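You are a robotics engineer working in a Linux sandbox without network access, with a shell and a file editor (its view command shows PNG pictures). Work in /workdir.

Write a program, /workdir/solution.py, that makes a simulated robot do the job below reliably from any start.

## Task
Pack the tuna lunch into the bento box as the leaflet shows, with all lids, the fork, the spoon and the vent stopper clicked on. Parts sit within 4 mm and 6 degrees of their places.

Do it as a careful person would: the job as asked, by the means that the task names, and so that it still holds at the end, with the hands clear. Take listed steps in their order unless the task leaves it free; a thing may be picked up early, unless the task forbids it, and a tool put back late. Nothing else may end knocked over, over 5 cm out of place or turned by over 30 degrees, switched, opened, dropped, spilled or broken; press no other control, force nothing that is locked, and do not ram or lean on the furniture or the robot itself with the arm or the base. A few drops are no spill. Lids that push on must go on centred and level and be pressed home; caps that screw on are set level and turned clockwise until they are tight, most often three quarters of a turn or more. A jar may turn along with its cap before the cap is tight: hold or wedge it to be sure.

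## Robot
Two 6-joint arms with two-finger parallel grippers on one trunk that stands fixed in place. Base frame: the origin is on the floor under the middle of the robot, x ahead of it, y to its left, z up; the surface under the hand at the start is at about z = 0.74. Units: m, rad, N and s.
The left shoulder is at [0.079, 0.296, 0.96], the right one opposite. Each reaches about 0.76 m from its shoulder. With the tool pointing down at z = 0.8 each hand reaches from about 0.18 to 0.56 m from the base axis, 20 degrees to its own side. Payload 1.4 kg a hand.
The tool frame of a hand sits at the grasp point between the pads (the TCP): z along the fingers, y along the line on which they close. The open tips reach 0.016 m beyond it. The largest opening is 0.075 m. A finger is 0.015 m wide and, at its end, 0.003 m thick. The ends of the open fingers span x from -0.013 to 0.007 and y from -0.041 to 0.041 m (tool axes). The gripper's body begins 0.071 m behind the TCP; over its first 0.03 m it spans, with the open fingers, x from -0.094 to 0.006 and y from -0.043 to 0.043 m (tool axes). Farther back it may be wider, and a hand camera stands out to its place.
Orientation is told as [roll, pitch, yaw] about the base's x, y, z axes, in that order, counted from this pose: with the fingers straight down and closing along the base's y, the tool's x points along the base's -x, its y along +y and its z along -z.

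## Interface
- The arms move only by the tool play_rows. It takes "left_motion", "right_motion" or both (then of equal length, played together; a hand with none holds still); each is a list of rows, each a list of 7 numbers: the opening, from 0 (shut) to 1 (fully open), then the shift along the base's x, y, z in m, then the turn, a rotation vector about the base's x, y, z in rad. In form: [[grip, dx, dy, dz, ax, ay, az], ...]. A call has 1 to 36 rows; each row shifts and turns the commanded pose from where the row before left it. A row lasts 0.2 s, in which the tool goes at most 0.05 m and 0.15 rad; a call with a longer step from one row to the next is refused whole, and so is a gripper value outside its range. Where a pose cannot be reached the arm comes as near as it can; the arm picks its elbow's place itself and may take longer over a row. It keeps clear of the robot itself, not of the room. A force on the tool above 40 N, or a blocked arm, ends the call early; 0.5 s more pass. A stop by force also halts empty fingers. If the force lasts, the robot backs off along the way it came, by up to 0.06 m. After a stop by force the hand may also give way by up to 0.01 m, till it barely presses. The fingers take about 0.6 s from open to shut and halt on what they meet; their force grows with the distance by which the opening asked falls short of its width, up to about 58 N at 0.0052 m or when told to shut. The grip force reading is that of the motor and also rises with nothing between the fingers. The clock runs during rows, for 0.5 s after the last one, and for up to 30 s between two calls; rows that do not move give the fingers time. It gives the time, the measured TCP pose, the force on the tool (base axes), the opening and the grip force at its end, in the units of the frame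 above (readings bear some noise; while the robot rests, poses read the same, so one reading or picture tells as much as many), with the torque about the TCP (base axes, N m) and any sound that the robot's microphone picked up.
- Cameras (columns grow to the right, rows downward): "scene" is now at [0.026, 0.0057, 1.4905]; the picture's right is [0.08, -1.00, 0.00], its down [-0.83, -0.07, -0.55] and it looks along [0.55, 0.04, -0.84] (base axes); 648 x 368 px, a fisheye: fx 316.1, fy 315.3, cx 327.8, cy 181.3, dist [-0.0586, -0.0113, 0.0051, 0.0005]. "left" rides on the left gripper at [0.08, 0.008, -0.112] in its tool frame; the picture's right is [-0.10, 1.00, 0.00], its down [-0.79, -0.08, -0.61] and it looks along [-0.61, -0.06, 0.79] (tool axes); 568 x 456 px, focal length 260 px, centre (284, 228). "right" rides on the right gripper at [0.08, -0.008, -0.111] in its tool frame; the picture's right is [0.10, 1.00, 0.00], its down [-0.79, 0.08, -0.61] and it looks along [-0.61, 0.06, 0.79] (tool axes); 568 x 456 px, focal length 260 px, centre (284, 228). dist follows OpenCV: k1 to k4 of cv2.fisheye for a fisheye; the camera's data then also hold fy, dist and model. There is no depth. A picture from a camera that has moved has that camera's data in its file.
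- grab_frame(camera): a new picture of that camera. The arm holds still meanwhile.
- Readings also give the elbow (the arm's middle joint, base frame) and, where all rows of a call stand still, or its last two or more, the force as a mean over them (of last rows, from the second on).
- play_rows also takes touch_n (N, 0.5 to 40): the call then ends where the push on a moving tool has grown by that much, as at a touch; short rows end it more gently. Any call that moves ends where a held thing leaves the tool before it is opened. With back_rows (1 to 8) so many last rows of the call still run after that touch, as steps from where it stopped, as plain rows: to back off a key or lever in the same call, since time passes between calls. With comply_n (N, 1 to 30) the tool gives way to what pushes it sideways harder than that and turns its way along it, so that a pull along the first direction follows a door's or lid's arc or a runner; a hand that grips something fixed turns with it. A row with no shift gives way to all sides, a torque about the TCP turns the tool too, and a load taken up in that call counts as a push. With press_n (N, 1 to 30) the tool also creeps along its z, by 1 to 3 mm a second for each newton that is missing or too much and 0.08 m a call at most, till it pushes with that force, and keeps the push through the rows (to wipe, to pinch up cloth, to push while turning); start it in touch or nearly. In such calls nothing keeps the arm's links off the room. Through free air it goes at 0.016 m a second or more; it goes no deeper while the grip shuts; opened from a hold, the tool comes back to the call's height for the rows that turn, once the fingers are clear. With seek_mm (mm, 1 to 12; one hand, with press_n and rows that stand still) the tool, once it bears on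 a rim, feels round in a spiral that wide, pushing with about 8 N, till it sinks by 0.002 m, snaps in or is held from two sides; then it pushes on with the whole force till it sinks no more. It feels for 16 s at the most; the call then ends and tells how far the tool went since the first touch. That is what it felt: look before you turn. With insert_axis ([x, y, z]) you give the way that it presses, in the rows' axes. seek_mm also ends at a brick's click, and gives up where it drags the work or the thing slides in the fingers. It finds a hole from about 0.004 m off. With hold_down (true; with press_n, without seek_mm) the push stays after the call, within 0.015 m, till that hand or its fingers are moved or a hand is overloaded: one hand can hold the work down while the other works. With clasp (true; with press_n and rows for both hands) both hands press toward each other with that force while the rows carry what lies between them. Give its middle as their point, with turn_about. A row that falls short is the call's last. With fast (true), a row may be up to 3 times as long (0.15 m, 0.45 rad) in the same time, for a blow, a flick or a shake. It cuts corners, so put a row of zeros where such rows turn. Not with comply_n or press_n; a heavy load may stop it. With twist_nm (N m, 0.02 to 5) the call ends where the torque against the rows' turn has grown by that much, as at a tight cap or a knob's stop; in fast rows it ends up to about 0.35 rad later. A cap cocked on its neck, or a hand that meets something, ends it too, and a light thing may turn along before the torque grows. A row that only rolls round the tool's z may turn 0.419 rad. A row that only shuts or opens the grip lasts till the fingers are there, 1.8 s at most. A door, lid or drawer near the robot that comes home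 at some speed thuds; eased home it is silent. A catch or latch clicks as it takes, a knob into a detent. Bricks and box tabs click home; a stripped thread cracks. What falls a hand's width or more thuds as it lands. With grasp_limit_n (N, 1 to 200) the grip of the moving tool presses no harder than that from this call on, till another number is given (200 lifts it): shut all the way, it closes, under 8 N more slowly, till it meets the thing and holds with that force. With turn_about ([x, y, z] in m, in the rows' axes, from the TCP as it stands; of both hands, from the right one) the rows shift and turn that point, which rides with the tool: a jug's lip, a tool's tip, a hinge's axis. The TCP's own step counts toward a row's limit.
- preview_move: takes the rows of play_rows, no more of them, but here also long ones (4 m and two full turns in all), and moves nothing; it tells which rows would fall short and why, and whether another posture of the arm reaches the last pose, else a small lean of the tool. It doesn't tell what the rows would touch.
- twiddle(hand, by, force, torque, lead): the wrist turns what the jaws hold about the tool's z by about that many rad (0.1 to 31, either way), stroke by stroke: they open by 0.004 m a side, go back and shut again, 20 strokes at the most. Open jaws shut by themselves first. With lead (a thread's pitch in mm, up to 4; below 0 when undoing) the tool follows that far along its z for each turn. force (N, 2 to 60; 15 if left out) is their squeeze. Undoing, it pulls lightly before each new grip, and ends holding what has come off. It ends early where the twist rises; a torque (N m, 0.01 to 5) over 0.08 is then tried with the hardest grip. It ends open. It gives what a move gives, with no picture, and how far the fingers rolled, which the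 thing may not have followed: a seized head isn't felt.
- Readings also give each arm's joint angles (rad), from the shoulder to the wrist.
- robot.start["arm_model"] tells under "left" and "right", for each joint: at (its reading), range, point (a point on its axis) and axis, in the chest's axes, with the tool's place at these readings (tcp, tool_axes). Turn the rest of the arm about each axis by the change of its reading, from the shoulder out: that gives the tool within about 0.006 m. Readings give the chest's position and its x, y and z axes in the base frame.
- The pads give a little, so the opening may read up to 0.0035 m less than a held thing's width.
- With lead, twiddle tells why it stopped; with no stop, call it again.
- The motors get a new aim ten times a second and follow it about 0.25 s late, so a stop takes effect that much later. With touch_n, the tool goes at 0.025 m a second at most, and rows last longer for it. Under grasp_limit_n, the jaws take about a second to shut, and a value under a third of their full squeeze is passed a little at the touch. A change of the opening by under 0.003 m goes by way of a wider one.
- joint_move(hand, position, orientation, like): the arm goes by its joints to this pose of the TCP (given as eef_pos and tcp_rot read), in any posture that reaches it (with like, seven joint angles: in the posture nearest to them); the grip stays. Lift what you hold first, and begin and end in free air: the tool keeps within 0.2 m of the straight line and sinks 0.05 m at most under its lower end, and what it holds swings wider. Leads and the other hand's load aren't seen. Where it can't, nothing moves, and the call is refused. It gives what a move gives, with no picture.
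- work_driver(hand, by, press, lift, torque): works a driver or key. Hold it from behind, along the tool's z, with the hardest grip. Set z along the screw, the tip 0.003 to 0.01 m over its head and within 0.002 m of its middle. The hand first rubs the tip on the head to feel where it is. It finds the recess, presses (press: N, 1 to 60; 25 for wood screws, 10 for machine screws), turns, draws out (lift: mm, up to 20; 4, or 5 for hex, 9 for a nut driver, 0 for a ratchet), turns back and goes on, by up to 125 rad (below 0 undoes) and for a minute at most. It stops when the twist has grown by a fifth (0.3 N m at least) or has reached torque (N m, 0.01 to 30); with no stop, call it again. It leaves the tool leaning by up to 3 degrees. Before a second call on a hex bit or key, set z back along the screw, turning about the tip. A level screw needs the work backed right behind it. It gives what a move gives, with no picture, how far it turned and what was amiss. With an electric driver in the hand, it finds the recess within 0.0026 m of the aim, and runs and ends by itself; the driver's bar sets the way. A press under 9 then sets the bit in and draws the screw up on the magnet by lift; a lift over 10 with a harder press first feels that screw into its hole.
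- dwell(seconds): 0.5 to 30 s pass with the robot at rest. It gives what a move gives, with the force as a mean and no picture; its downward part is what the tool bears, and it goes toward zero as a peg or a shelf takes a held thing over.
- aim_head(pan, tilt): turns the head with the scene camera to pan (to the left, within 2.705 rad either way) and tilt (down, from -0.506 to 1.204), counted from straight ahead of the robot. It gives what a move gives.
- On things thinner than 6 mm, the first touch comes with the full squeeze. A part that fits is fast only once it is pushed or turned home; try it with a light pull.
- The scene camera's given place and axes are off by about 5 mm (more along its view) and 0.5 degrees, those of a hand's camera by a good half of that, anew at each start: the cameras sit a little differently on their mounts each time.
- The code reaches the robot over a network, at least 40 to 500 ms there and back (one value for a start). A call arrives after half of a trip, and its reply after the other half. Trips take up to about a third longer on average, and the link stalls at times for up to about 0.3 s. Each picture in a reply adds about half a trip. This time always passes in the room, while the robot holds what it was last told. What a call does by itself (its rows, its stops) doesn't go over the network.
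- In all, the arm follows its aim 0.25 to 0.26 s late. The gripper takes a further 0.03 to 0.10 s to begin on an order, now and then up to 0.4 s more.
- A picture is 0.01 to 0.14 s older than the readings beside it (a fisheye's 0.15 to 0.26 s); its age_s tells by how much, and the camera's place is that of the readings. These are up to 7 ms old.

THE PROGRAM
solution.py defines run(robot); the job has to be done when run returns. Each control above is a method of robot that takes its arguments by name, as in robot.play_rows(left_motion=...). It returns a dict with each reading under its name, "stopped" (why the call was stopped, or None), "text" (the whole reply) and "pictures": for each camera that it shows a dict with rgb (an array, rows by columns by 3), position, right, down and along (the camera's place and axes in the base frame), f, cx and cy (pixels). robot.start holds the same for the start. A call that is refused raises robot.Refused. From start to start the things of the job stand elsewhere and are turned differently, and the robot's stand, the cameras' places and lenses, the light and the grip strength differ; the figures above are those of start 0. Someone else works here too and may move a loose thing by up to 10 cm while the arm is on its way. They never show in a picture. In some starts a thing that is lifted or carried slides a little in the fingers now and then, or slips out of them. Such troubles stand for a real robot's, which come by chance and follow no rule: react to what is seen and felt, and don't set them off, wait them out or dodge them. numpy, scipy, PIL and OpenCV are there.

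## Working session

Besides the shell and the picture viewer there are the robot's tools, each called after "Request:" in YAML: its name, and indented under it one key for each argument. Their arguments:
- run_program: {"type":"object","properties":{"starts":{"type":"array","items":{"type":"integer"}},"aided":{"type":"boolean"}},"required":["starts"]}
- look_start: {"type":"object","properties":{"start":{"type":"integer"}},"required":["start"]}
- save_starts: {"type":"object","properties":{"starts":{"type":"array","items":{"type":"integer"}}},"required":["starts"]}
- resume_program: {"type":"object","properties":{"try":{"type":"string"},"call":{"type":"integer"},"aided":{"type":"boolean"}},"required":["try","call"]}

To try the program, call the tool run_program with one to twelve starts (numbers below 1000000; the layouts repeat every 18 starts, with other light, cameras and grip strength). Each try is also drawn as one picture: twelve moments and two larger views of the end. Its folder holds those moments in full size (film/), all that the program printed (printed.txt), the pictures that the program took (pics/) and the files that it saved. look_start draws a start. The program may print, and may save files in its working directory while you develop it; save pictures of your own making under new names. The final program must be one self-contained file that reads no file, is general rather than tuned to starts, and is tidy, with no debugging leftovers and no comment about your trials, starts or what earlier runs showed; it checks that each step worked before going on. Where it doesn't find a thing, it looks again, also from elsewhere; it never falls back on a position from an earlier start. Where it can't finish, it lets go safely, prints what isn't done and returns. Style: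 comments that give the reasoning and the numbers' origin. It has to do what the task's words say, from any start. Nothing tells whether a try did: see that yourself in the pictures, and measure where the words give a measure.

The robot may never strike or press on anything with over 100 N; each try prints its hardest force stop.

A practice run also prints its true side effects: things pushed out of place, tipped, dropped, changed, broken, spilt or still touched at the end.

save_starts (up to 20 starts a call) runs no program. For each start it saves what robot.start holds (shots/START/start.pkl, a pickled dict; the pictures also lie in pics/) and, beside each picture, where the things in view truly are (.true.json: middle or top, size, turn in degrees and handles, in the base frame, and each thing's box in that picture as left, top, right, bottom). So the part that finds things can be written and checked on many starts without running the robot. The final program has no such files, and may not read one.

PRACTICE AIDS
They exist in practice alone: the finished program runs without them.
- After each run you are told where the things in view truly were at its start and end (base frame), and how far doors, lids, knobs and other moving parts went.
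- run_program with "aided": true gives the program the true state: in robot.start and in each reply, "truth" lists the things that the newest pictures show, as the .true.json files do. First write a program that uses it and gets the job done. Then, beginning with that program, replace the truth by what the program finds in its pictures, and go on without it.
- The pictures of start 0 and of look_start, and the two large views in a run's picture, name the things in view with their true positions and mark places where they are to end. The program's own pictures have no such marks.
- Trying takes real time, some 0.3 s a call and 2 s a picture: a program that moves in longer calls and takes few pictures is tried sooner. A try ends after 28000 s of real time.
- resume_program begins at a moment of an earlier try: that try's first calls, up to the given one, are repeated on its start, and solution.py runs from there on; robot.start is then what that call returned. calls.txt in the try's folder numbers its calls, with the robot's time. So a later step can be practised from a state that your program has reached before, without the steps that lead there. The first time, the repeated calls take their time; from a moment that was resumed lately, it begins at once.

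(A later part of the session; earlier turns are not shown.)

View /tmp/ends.png

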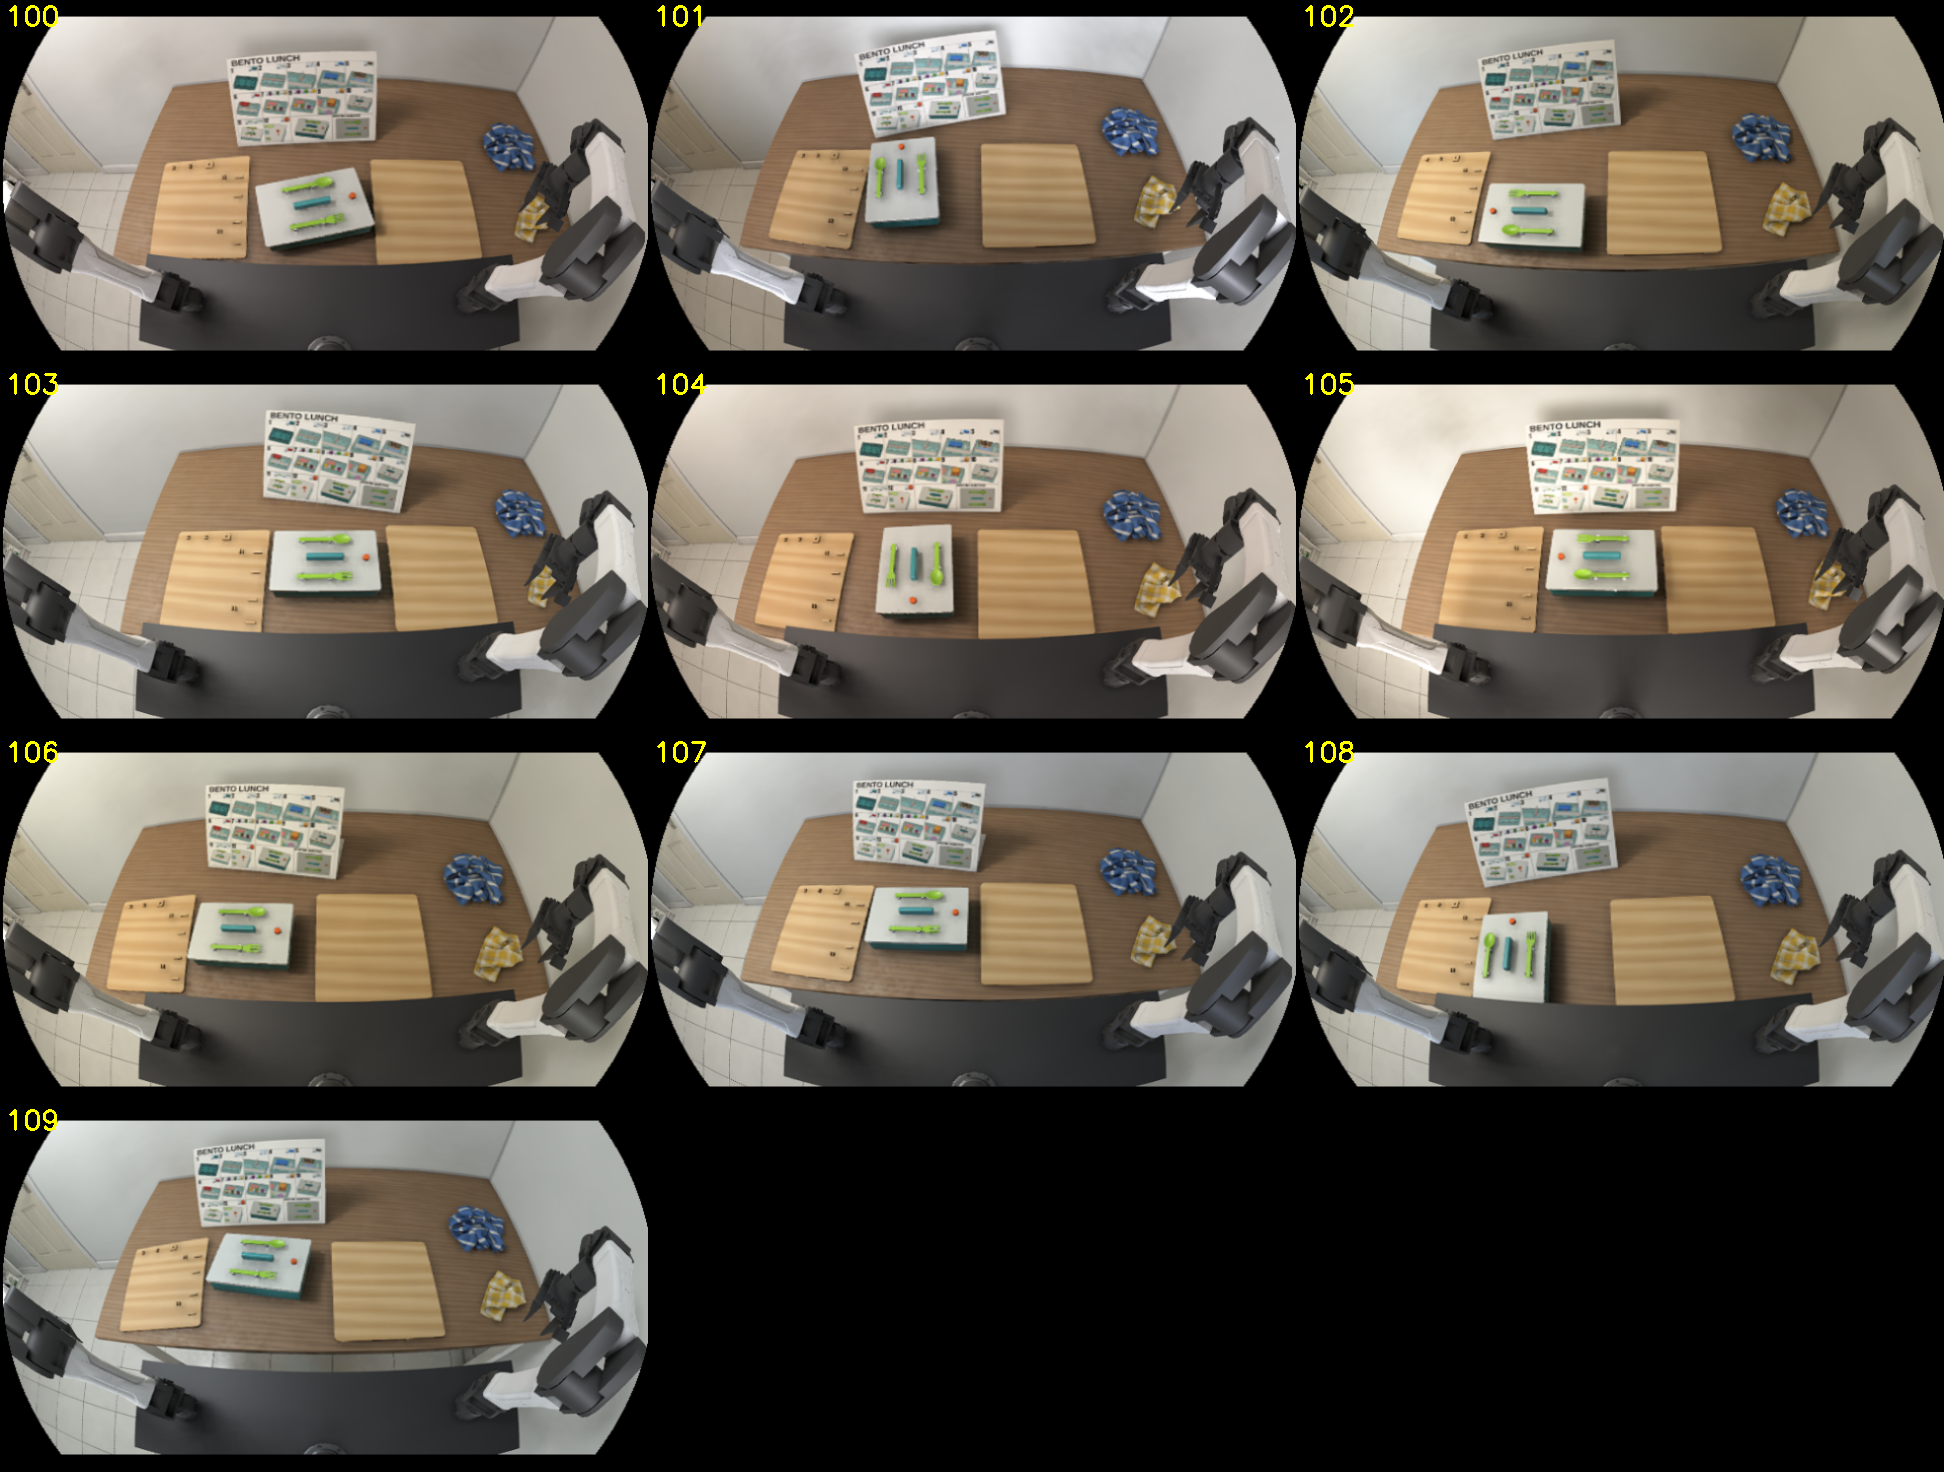

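Request:
run_program:
  starts: [110,111,112,113,114,115,116,117]
  aided: false

```text
start 110: the program ran to its end; ended at 675 s after 273 calls; force stops 0; side effects: none; picture: runs/023_start110/film.png
truly, at the start (base frame, m): bento box middle [0.532, 0.106, 0.771], turned -86.0 degrees; long divider middle [0.531, 0.344, 0.776], turned 0.0 degrees; short divider middle [0.672, 0.488, 0.776], turned -90.0 degrees; ice pack middle [0.63, -0.14, 0.758], turned -90.0 degrees; tuna salad tub middle [0.545, -0.14, 0.766], turned -90.0 degrees; mayonnaise pot middle [0.468, -0.352, 0.77], turned -45.0 degrees; celery pot middle [0.699, -0.185, 0.76], turned -18.0 degrees; onion pot middle [0.38, -0.007, 0.76], turned -166.0 degrees; salad tub lid middle [0.469, -0.098, 0.755], turned 83.0 degrees; mayonnaise pot lid middle [0.47, -0.444, 0.745], turned -68.0 degrees; celery pot lid middle [0.361, -0.081, 0.755], turned 132.0 degrees; onion pot lid middle [0.373, -0.283, 0.755], turned 53.0 degrees; bento lid middle [0.501, 0.463, 0.767], turned 0.0 degrees; lunch fork middle [0.456, 0.295, 0.762], turned 0.0 degrees; lunch spoon middle [0.606, 0.295, 0.762], turned 0.0 degrees; vent stopper middle [0.381, 0.186, 0.748], turned 177.0 degrees
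truly, at the end (base frame, m): bento box middle [0.593, 0.094, 0.771], turned -86.0 degrees; long divider middle [0.583, 0.094, 0.77], turned -86.0 degrees; short divider middle [0.631, 0.067, 0.77], turned -177.0 degrees; ice pack middle [0.63, -0.14, 0.758], turned -90.0 degrees; tuna salad tub middle [0.545, -0.14, 0.766], turned -90.0 degrees; cracker pack middle [0.551, -0.367, 0.769], turned 67.0 degrees; mayonnaise pot middle [0.468, -0.352, 0.77], turned -45.0 degrees; celery pot middle [0.699, -0.185, 0.76], turned -18.0 degrees; onion pot middle [0.38, -0.007, 0.76], turned -166.0 degrees; salad tub lid middle [0.469, -0.098, 0.755], turned 83.0 degrees; mayonnaise pot lid middle [0.47, -0.444, 0.745], turned -68.0 degrees; celery pot lid middle [0.361, -0.081, 0.755], turned 132.0 degrees; onion pot lid middle [0.373, -0.283, 0.755], turned 53.0 degrees; bento lid middle [0.476, 0.458, 0.767], turned -2.0 degrees; lunch fork middle [0.426, 0.292, 0.762], turned -2.0 degrees; lunch spoon middle [0.57, 0.288, 0.762], turned -2.0 degrees
short divider: the fingers didn't close on it properly
ice pack: no way was found to take it to its place
ice pack: no way was found to take it to its place
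ice pack: no way was found to take it to its place
ice pack: no way was found to take it to its place
ice pack: no way was found to take it to its place
ice pack: no way was found to take it to its place
ice pack: no way was found to take it to its place
ice pack: no way was found to take it to its place
ice pack: no way was found to take it to its place
ice pack: no way was found to take it to its place
ice pack: no way was found to take it to its place
ice pack: no way was found to take it to its place
ice pack: no way was found to take it to its place
ice pack: no way was found to take it to its place
ice pack: no way was found to take it to its place
Not done: ice pack, tub, tub lid, mayonnaise pot, celery pot, onion pot, mayonnaise pot lid, celery pot lid, onion pot lid, crackers, lid, spoon, fork, stopper

start 111: the program ran to its end; ended at 1215 s after 705 calls; force stops 0; side effects: none; picture: runs/023_start111/film.png
truly, at the start (base frame, m): bento box middle [0.431, 0.053, 0.771], turned -94.0 degrees; long divider middle [0.4, 0.294, 0.776], turned 2.0 degrees; short divider middle [0.537, 0.442, 0.776], turned -88.0 degrees; ice pack middle [0.641, -0.219, 0.748], turned 23.0 degrees; tuna salad tub middle [0.488, -0.152, 0.766], turned -91.0 degrees; cracker pack middle [0.555, -0.365, 0.772], turned -54.0 degrees; mayonnaise pot middle [0.304, -0.258, 0.77], turned -55.0 degrees; celery pot middle [0.363, -0.439, 0.76], turned -58.0 degrees; onion pot middle [0.464, -0.435, 0.76], turned 3.0 degrees; salad tub lid middle [0.5, -0.264, 0.755], turned -13.0 degrees; mayonnaise pot lid middle [0.251, 0.03, 0.745], turned 53.0 degrees; celery pot lid middle [0.299, -0.349, 0.755], turned -2.0 degrees; onion pot lid middle [0.306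, -0.129, 0.755], turned -156.0 degrees; bento lid middle [0.378, 0.473, 0.767], turned -77.0 degrees; lunch fork middle [0.326, 0.243, 0.762], turned 2.0 degrees; lunch spoon middle [0.476, 0.248, 0.762], turned 2.0 degrees
truly, at the end (base frame, m): bento box middle [0.433, 0.054, 0.771], turned -94.0 degrees; bento lid middle [0.433, 0.054, 0.812], turned -94.0 degrees; lunch fork middle [0.378, 0.058, 0.814], turned -94.0 degrees; lunch spoon middle [0.488, 0.05, 0.814], turned -94.0 degrees; vent stopper middle [0.426, -0.046, 0.809], turned 26.0 degrees; food board middle [0.405, -0.26, 0.745], turned -90.0 degrees; checked napkin middle [0.361, -0.632, 0.755], its own corners [[0.386, -0.599, 0.741], [0.422, -0.725, 0.741], [0.387, -0.589, 0.749], [0.302, -0.537, 0.741]], 31% lying open; lid board middle [0.399, 0.363, 0.751], turned -88.0 degrees
ice pack: it slipped out of the fingers
ice pack: it slipped out of the fingers
tub: it slipped out of the fingers
The lunch is packed.

start 112: the program ran to its end; ended at 1085 s after 588 calls; force stops 0; side effects: none; picture: runs/023_start112/film.png
truly, at the start (base frame, m): bento box middle [0.331, 0.085, 0.771], turned -162.0 degrees; long divider middle [0.369, 0.335, 0.776], turned 3.0 degrees; short divider middle [0.503, 0.485, 0.776], turned -87.0 degrees; ice pack middle [0.49, -0.153, 0.758], turned -175.0 degrees; tuna salad tub middle [0.395, -0.19, 0.766], turned -90.0 degrees; cracker pack middle [0.453, -0.434, 0.767], turned 78.0 degrees; mayonnaise pot middle [0.54, -0.379, 0.766], turned 12.0 degrees; celery pot middle [0.289, -0.33, 0.77], turned 61.0 degrees; onion pot middle [0.274, -0.158, 0.77], turned 47.0 degrees; salad tub lid middle [0.395, -0.33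, 0.755], turned -90.0 degrees; mayonnaise pot lid middle [0.366, -0.442, 0.745], turned -11.0 degrees; celery pot lid middle [0.269, -0.249, 0.755], turned -136.0 degrees; onion pot lid middle [0.506, -0.296, 0.755], turned 116.0 degrees; bento lid middle [0.319, 0.505, 0.767], turned -175.0 degrees; lunch fork middle [0.296, 0.282, 0.762], turned 3.0 degrees; lunch spoon middle [0.446, 0.289, 0.762], turned 3.0 degrees
truly, at the end (base frame, m): bento box middle [0.337, 0.085, 0.771], turned -163.0 degrees; bento lid middle [0.337, 0.085, 0.813], turned -163.0 degrees; lunch fork middle [0.322, 0.138, 0.815], turned -163.0 degrees; lunch spoon middle [0.354, 0.032, 0.815], turned -163.0 degrees; vent stopper middle [0.242, 0.056, 0.81], turned 96.0 degrees; food board middle [0.355, -0.26, 0.745], turned -90.0 degrees; checked napkin middle [0.311, -0.632, 0.755], its own corners [[0.336, -0.599, 0.741], [0.372, -0.725, 0.741], [0.337, -0.589, 0.749], [0.252, -0.537, 0.741]], 31% lying open; lid board middle [0.366, 0.404, 0.751], turned -87.0 degrees
long divider: the arm didn't get there: a pose was out of reach
long divider: the arm didn't get there: a pose was out of reach
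long divider: the arm didn't get there: a pose was out of reach
onion pot lid: it has slid in the fingers
onion pot lid: it has slid in the fingers
onion pot lid: it has slid in the fingers
onion pot lid: it has slid in the fingers
The lunch is packed.

start 113: the program ran to its end; ended at 1424 s after 783 calls; force stops 0; side effects: none; picture: runs/023_start113/film.png
truly, at the start (base frame, m): bento box middle [0.413, 0.155, 0.771], turned 3.0 degrees; long divider middle [0.343, 0.449, 0.776], turned -1.0 degrees; short divider middle [0.487, 0.59, 0.776], turned -91.0 degrees; ice pack middle [0.553, -0.113, 0.755], turned -33.0 degrees; tuna salad tub middle [0.372, -0.07, 0.766], turned -157.0 degrees; cracker pack middle [0.249, -0.086, 0.772], turned -176.0 degrees; mayonnaise pot middle [0.218, -0.286, 0.76], turned -156.0 degrees; celery pot middle [0.235, -0.209, 0.77], turned -79.0 degrees; onion pot middle [0.249, -0.008, 0.77], turned -130.0 degrees; salad tub lid middle [0.395, -0.18, 0.755], turned -90.0 degrees; mayonnaise pot lid middle [0.484, -0.261, 0.753], turned 14.0 degrees; celery pot lid middle [0.219, 0.1, 0.745], turned 165.0 degrees; onion pot lid middle [0.218, 0.209, 0.745], turned -22.0 degrees; bento lid middle [0.311, 0.63, 0.767], turned -132.0 degrees; lunch fork middle [0.267, 0.401, 0.762], turned -1.0 degrees; lunch spoon middle [0.417, 0.398, 0.762], turned -1.0 degrees
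truly, at the end (base frame, m): bento box middle [0.413, 0.156, 0.771], turned 3.0 degrees; bento lid middle [0.414, 0.156, 0.813], turned 3.0 degrees; lunch fork middle [0.416, 0.101, 0.815], turned 3.0 degrees; lunch spoon middle [0.411, 0.211, 0.815], turned 3.0 degrees; vent stopper middle [0.514, 0.161, 0.81], turned 0.0 degrees; checked napkin middle [0.311, -0.482, 0.755], its own corners [[0.336, -0.448, 0.741], [0.372, -0.575, 0.741], [0.337, -0.439, 0.749], [0.252, -0.387, 0.741]], 31% lying open; lid board middle [0.345, 0.518, 0.751], turned -91.0 degrees; food board middle [0.355, -0.11, 0.745], turned -90.0 degrees
mayonnaise pot: it has gone from its place
mayonnaise pot: it isn't where it seemed to be
mayonnaise pot: it has gone from its place
mayonnaise pot: it has gone from its place
mayonnaise pot lid: it has slid in the fingers
celery pot lid: it has slid in the fingers
stopper: the fingers met something
The lunch is packed.

start 114: the program ran to its end; ended at 518 s after 165 calls; force stops 0; side effects: none; picture: runs/023_start114/film.png
truly, at the start (base frame, m): bento box middle [0.302, 0.051, 0.771], turned -69.0 degrees; long divider middle [0.346, 0.3, 0.776], turned -1.0 degrees; short divider middle [0.488, 0.442, 0.776], turned -91.0 degrees; ice pack middle [0.496, -0.083, 0.754], turned 83.0 degrees; tuna salad tub middle [0.49, -0.196, 0.766], turned -166.0 degrees; cracker pack middle [0.369, -0.144, 0.772], turned 77.0 degrees; mayonnaise pot middle [0.366, -0.285, 0.77], turned -167.0 degrees; celery pot middle [0.542, -0.335, 0.765], turned -179.0 degrees; onion pot middle [0.321, -0.21, 0.77], turned 81.0 degrees; salad tub lid middle [0.419, -0.41, 0.754], turned 37.0 degrees; mayonnaise pot lid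 middle [0.267, -0.329, 0.755], turned -52.0 degrees; celery pot lid middle [0.283, -0.48, 0.745], turned -67.0 degrees; onion pot lid middle [0.215, -0.183, 0.755], turned -161.0 degrees; bento lid middle [0.276, 0.493, 0.767], turned 101.0 degrees; lunch fork middle [0.27, 0.252, 0.762], turned -1.0 degrees; lunch spoon middle [0.42, 0.25, 0.762], turned -1.0 degrees
truly, at the end (base frame, m): bento box middle [0.301, 0.053, 0.771], turned -70.0 degrees; long divider middle [0.293, 0.048, 0.77], turned -70.0 degrees; short divider middle [0.488, 0.442, 0.776], turned -91.0 degrees; ice pack middle [0.496, -0.083, 0.754], turned 83.0 degrees; tuna salad tub middle [0.49, -0.196, 0.766], turned -166.0 degrees; cracker pack middle [0.369, -0.144, 0.772], turned 77.0 degrees; mayonnaise pot middle [0.366, -0.285, 0.77], turned -167.0 degrees; celery pot middle [0.542, -0.335, 0.765], turned -179.0 degrees; onion pot middle [0.321, -0.21, 0.77], turned 81.0 degrees; salad tub lid middle [0.419, -0.41, 0.754], turned 37.0 degrees; mayonnaise pot lid middle [0.267, -0.329, 0.755], turned -52.0 degrees; celery pot lid middle [0.283, -0.48, 0.745], turned -67.0 degrees; onion pot lid middle [0.215, -0.183, 0.755], turned -161.0 degrees; bento lid middle [0.276, 0.493, 0.767], turned 101.0 degrees; lunch fork middle [0.27, 0.252, 0.762], turned -1.0 degrees; lunch spoon middle [0.42, 0.25, 0.762], turned -1.0 degrees
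short divider: it isn't where it seemed to be
short divider: it can't be seen
short divider: it can't be seen
short divider: it can't be seen
short divider: it can't be seen
short divider: it has slid in the fingers
short divider: it can't be seen
short divider: it can't be seen
short divider: it can't be seen
short divider: it can't be seen
short divider: it can't be seen
short divider: it can't be seen
short divider: it can't be seen
short divider: it can't be seen
short divider: it can't be seen
Not done: short divider, ice pack, tub, tub lid, mayonnaise pot, celery pot, onion pot, mayonnaise pot lid, celery pot lid, onion pot lid, crackers, lid, spoon, fork, stopper

start 115: the program ran to its end; ended at 950 s after 501 calls; force stops 0; side effects: none; picture: runs/023_start115/film.png
truly, at the start (base frame, m): bento box middle [0.312, 0.092, 0.771], turned -2.0 degrees; long divider middle [0.367, 0.304, 0.776], turned -3.0 degrees; short divider middle [0.515, 0.441, 0.776], turned -93.0 degrees; ice pack middle [0.516, 0.147, 0.748], turned -104.0 degrees; tuna salad tub middle [0.318, -0.168, 0.766], turned 175.0 degrees; cracker pack middle [0.584, -0.275, 0.762], turned 75.0 degrees; mayonnaise pot middle [0.452, -0.086, 0.76], turned 69.0 degrees; celery pot middle [0.411, -0.207, 0.77], turned -124.0 degrees; onion pot middle [0.315, -0.262, 0.77], turned -148.0 degrees; salad tub lid middle [0.477, -0.287, 0.755], turned -170.0 degrees; mayonnaise pot lid middle [0.228, -0.259, 0.755], turned 88.0 degrees; celery pot lid middle [0.449, -0.369, 0.755], turned -70.0 degrees; onion pot lid middle [0.334, -0.417, 0.752], turned -174.0 degrees; bento lid middle [0.343, 0.424, 0.767], turned -3.0 degrees; lunch fork middle [0.289, 0.258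, 0.762], turned -3.0 degrees; lunch spoon middle [0.439, 0.251, 0.762], turned -3.0 degrees
truly, at the end (base frame, m): bento box middle [0.312, 0.092, 0.771], turned -2.0 degrees; bento lid middle [0.312, 0.091, 0.813], turned -2.0 degrees; lunch fork middle [0.309, 0.036, 0.815], turned -3.0 degrees; lunch spoon middle [0.313, 0.146, 0.815], turned -2.0 degrees; vent stopper middle [0.412, 0.087, 0.81], turned -146.0 degrees; food board middle [0.355, -0.26, 0.745], turned -90.0 degrees; checked napkin middle [0.311, -0.632, 0.755], its own corners [[0.336, -0.599, 0.741], [0.372, -0.725, 0.741], [0.337, -0.589, 0.749], [0.252, -0.537, 0.741]], 31% lying open; lid board middle [0.371, 0.373, 0.751], turned -93.0 degrees
onion pot: it has gone from its place
The lunch is packed.

start 116: the program ran to its end; ended at 1404 s after 712 calls; force stops 0; side effects: none; picture: runs/023_start116/film.png
truly, at the start (base frame, m): bento box middle [0.439, 0.055, 0.771], turned 173.0 degrees; long divider middle [0.395, 0.363, 0.776], turned -2.0 degrees; short divider middle [0.541, 0.501, 0.776], turned -92.0 degrees; ice pack middle [0.53, -0.14, 0.758], turned -90.0 degrees; tuna salad tub middle [0.445, -0.14, 0.766], turned -90.0 degrees; cracker pack middle [0.613, -0.24, 0.762], turned 142.0 degrees; mayonnaise pot middle [0.254, -0.389, 0.76], turned 89.0 degrees; celery pot middle [0.353, -0.247, 0.77], turned -81.0 degrees; onion pot middle [0.241, 0.069, 0.76], turned -72.0 degrees; salad tub lid middle [0.44, -0.392, 0.751], turned 115.0 degrees; mayonnaise pot lid middle [0.326, -0.34, 0.755], turned 70.0 degrees; celery pot lid middle [0.439, -0.258, 0.755], turned 63.0 degrees; onion pot lid middle [0.247, -0.039, 0.745],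 turned -118.0 degrees; bento lid middle [0.37, 0.483, 0.767], turned -2.0 degrees; lunch fork middle [0.318, 0.316, 0.762], turned -2.0 degrees; lunch spoon middle [0.468, 0.311, 0.762], turned -2.0 degrees
truly, at the end (base frame, m): bento box middle [0.44, 0.053, 0.771], turned 174.0 degrees; bento lid middle [0.44, 0.053, 0.812], turned 174.0 degrees; lunch fork middle [0.447, 0.108, 0.814], turned 174.0 degrees; lunch spoon middle [0.434, -0.001, 0.814], turned 173.0 degrees; vent stopper middle [0.341, 0.064, 0.809], turned -94.0 degrees; checked napkin middle [0.361, -0.582, 0.755], its own corners [[0.386, -0.549, 0.741], [0.422, -0.675, 0.741], [0.387, -0.539, 0.749], [0.302, -0.487, 0.741]], 31% lying open; food board middle [0.405, -0.21, 0.745], turned -90.0 degrees; lid board middle [0.398, 0.432, 0.751], turned -92.0 degrees
long divider: the arm didn't get there: a pose was out of reach
long divider: the arm didn't get there: a pose was out of reach
The lunch is packed.

start 117: the program ran to its end; ended at 2693 s after 1099 calls; force stops 0; side effects: none; picture: runs/023_start117/film.png
truly, at the start (base frame, m): bento box middle [0.475, 0.168, 0.771], turned -95.0 degrees; long divider middle [0.468, 0.425, 0.776], turned 0.0 degrees; short divider middle [0.609, 0.568, 0.776], turned -90.0 degrees; ice pack middle [0.61, -0.173, 0.758], turned -74.0 degrees; tuna salad tub middle [0.413, -0.209, 0.766], turned -74.0 degrees; cracker pack middle [0.651, -0.28, 0.767], turned -179.0 degrees; mayonnaise pot middle [0.694, -0.145, 0.76], turned -167.0 degrees; celery pot middle [0.477, -0.343, 0.76], turned 3.0 degrees; onion pot middle [0.327, 0.066, 0.76], turned -7.0 degrees; salad tub lid middle [0.495, -0.23, 0.755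], turned -90.0 degrees; mayonnaise pot lid middle [0.298, -0.225, 0.755], turned 2.0 degrees; celery pot lid middle [0.423, -0.081, 0.755], turned 34.0 degrees; onion pot lid middle [0.295, -0.084, 0.755], turned -135.0 degrees; bento lid middle [0.438, 0.544, 0.767], turned 0.0 degrees; lunch fork middle [0.392, 0.376, 0.762], turned 0.0 degrees; lunch spoon middle [0.543, 0.375, 0.762], turned 0.0 degrees
truly, at the end (base frame, m): bento box middle [0.493, 0.162, 0.771], turned -94.0 degrees; bento lid middle [0.493, 0.162, 0.812], turned -94.0 degrees; lunch fork middle [0.438, 0.166, 0.814], turned -94.0 degrees; lunch spoon middle [0.548, 0.158, 0.814], turned -94.0 degrees; checked napkin middle [0.411, -0.532, 0.755], its own corners [[0.436, -0.498, 0.741], [0.472, -0.625, 0.741], [0.437, -0.489, 0.749], [0.352, -0.437, 0.741]], 31% lying open; lid board middle [0.468, 0.494, 0.751], turned -90.0 degrees; food board middle [0.455, -0.16, 0.745], turned -90.0 degrees
stopper: it is nowhere to be seen
stopper: it is nowhere to be seen
stopper: it is nowhere to be seen
stopper: it is nowhere to be seen
stopper: it is nowhere to be seen
stopper: it is nowhere to be seen
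stopper: it is nowhere to be seen
stopper: it is nowhere to be seen
stopper: it is nowhere to be seen
stopper: it is nowhere to be seen
stopper: it is nowhere to be seen
stopper: it is nowhere to be seen
stopper: it is nowhere to be seen
Not done: stopper
```

```bash
cd /workdir; ls runs/023_start110/film runs/023_start110/pics | grep -v json | tr '\n' ' '; echo; ls runs/023_start114/pics | grep -v json| tr '\n' ' '; echo; ls runs/023_start117/pics | grep -v json| tr '\n' ' '; wc -l src/*; cat build.py
```

```text
runs/023_start110/film: 00_0s.png 01_41s.png 02_88s.png 03_108s.png 04_168s.png 05_245s.png 06_331s.png 07_404s.png 08_472s.png 09_540s.png 10_607s.png 11_675s.png  runs/023_start110/pics: 000_left.png 000_right.png 000_scene.png 005_scene.png 008_left.png 011_left.png 014_left.png 019_right.png 024_left.png 026_left.png 031_right.png 033_right.png 036_scene.png 039_left.png 044_right.png 046_right.png 050_left.png 053_left.png 055_left.png 058_left.png 069_right.png 070_left.png 072_right.png 073_left.png 082_right.png 091_right.png 092_left.png 100_right.png 103_right.png 112_right.png 113_left.png 117_left.png 119_left.png 122_left.png 133_scene.png 135_left.png 137_left.png 140_left.png 155_right.png 156_left.png 159_right.png 160_left.png 168_right.png 173_right.png 180_right.png 181_left.png 185_right.png 187_scene.png 189_right.png 191_right.png 194_scene.png 196_right.png 198_right.png 200_right.png 203_scene.png 205_right.png 207_right.png 209_right.png 212_scene.png 214_right.png 216_right.png 218_right.png 221_scene.png 223_right.png 225_right.png 227_right.png 230_scene.png 232_right.png 234_right.png 236_right.png 238_scene.png 240_right.png 242_right.png 244_right.png 246_scene.png 248_right.png 250_right.png 252_right.png 254_scene.png 256_right.png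 258_right.png 260_right.png 262_scene.png 264_right.png 266_right.png 268_right.png 270_scene.png 272_right.png 274_right.png 276_right.png 278_scene.png 280_right.png 282_right.png 284_right.png 286_scene.png 288_right.png 290_right.png 292_right.png 294_scene.png 296_right.png 298_right.png 300_right.png 302_scene.png 304_right.png 306_right.png 308_right.png 
000_left.png 000_right.png 000_scene.png 005_scene.png 008_left.png 011_left.png 014_left.png 019_right.png 022_right.png 025_right.png 030_left.png 032_left.png 036_left.png 047_right.png 048_left.png 050_right.png 051_left.png 061_right.png 067_right.png 077_right.png 078_left.png 082_left.png 085_left.png 087_left.png 090_scene.png 092_right.png 095_right.png 097_right.png 108_left.png 109_right.png 114_left.png 115_right.png 120_left.png 121_right.png 126_left.png 127_right.png 132_left.png 133_right.png 138_left.png 139_right.png 144_left.png 145_right.png 150_left.png 151_right.png 155_left.png 157_right.png 161_left.png 162_right.png 167_left.png 168_right.png 173_left.png 174_right.png 179_left.png 180_right.png 184_left.png 185_right.png 
000_left.png 000_right.png 000_scene.png 005_scene.png 008_left.png 010_left.png 014_left.png 019_right.png 021_right.png 024_right.png 028_left.png 031_left.png 034_left.png 045_right.png 046_left.png 048_right.png 049_left.png 055_right.png 059_right.png 068_right.png 069_left.png 074_left.png 076_left.png 079_left.png 088_right.png 089_left.png 092_right.png 093_left.png 099_right.png 1001_left.png 1004_right.png 1007_left.png 1010_left.png 1012_scene.png 1014_left.png 1016_left.png 1018_left.png 1021_right.png 1024_left.png 1027_right.png 102_right.png 1030_left.png 1032_left.png 1035_right.png 1038_left.png 103_left.png 1040_left.png 1043_right.png 1046_left.png 1048_left.png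 1051_scene.png 1053_left.png 1055_left.png 1057_left.png 1060_right.png 1063_left.png 1066_right.png 1069_left.png 1071_left.png 1074_right.png 1077_left.png 1079_left.png 1082_right.png 1085_left.png 1087_left.png 1089_scene.png 1091_left.png 1093_left.png 1095_left.png 1098_right.png 1101_left.png 1104_right.png 1107_left.png 1109_left.png 1112_right.png 1115_left.png 1117_left.png 1120_right.png 1123_left.png 1125_left.png 1127_scene.png 1129_left.png 1131_left.png 1133_left.png 1136_right.png 1139_left.png 113_right.png 1142_right.png 1145_left.png 1147_left.png 1150_right.png 1153_left.png 1155_left.png 1158_right.png 115_right.png 1161_left.png 1163_left.png 116_left.png 118_right.png 119_left.png 130_right.png 133_right.png 134_left.png 141_right.png 144_right.png 145_left.png 149_right.png 151_right.png 152_left.png 158_right.png 162_right.png 170_right.png 171_left.png 175_right.png 177_scene.png 179_right.png 193_right.png 203_left.png 205_left.png 215_left.png 217_left.png 228_left.png 232_right.png 236_left.png 245_right.png 246_left.png 248_right.png 249_left.png 260_right.png 261_left.png 265_scene.png 267_right.png 275_right.png 284_left.png 292_left.png 294_left.png 296_left.png 312_left.png 314_left.png 325_left.png 327_scene.png 329_right.png 338_right.png 347_left.png 355_left.png 357_left.png 366_left.png 369_right.png 379_left.png 380_right.png 382_left.png 383_right.png 400_left.png 401_right.png 411_left.png 412_right.png 415_left.png 423_left.png 425_left.png 436_left.png 438_left.png 445_left.png 448_left.png 450_left.png 461_left.png 463_left.png 470_left.png 472_left.png 474_left.png 488_left.png 491_right.png 495_left.png 503_left.png 505_left.png 507_left.png 526_left.png 530_right.png 538_left.png 539_right.png 541_left.png 542_right.png 552_left.png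 553_right.png 557_left.png 559_left.png 569_left.png 571_left.png 590_left.png 592_left.png 605_left.png 607_left.png 614_left.png 633_left.png 635_left.png 637_left.png 644_left.png 658_left.png 661_scene.png 663_left.png 665_left.png 667_left.png 670_right.png 673_left.png 676_right.png 679_left.png 682_left.png 685_right.png 688_left.png 690_left.png 693_right.png 696_left.png 698_left.png 700_scene.png 702_left.png 704_left.png 706_left.png 709_right.png 712_left.png 715_right.png 718_left.png 720_left.png 724_right.png 727_left.png 729_left.png 732_right.png 735_left.png 737_left.png 739_scene.png 741_left.png 743_left.png 745_left.png 748_right.png 751_left.png 754_right.png 757_left.png 759_left.png 762_right.png 766_left.png 768_left.png 771_right.png 774_left.png 776_left.png 778_scene.png 780_left.png 782_left.png 784_left.png 787_right.png 790_left.png 793_right.png 796_left.png 798_left.png 801_right.png 805_left.png 807_left.png 810_right.png 813_left.png 815_left.png 817_scene.png 819_left.png 821_left.png 823_left.png 826_right.png 829_left.png 832_right.png 835_left.png 837_left.png 840_right.png 843_left.png 846_left.png 849_right.png 852_left.png 854_left.png 856_scene.png 858_left.png 860_left.png 862_left.png 865_right.png 868_left.png 871_right.png 874_left.png 876_left.png 879_right.png 882_left.png 884_left.png 888_right.png 891_left.png 893_left.png 895_scene.png 897_left.png 899_left.png 901_left.png 904_right.png 907_left.png 910_right.png 913_left.png 915_left.png 918_right.png 921_left.png 923_left.png 927_right.png 930_left.png 932_left.png 934_scene.png 936_left.png 938_left.png 940_left.png 943_right.png 946_left.png 949_right.png 952_left.png 954_left.png 957_right.png 960_left.png 962_left.png 965_right.png 969_left.png 971_left.png 973_scene.png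 975_left.png 977_left.png 979_left.png 982_right.png 985_left.png 988_right.png 991_left.png 993_left.png 996_right.png 999_left.png    101 src/a_geom.py
   134 src/b1_solid.py
   117 src/b2_parts.py
    62 src/c_kin.py
   236 src/d1_vision.py
   214 src/d2_search.py
   165 src/e_belief.py
   161 src/f_grasp.py
   260 src/g_plan.py
   237 src/h_arm.py
   385 src/i_eyes.py
   670 src/j_job.py
     8 src/z_head.txt
  2750 total
"""build.py [dev [resume=path] [stop=name]] | final"""
import sys,glob,re
src=''.join(open(f).read() for f in sorted(glob.glob('/workdir/src/[a-y]*.py')))
o=dict(a.split('=',1) for a in sys.argv[2:])
if sys.argv[1]=='dev': src+='\nRESUME=%r;STOP=%r;DROP=%r\n'%(o.get('resume') and '/workdir/'+o['resume'],o.get('stop'),o.get('drop','0'))+open('/workdir/devtail.py').read()
else: src=open('/workdir/src/z_head.txt').read()+re.sub(r'(?m)^ *trace\w*\(.*\n','',src)
compile(src,'solution.py','exec');open('/workdir/solution.py','w').write(src)
```

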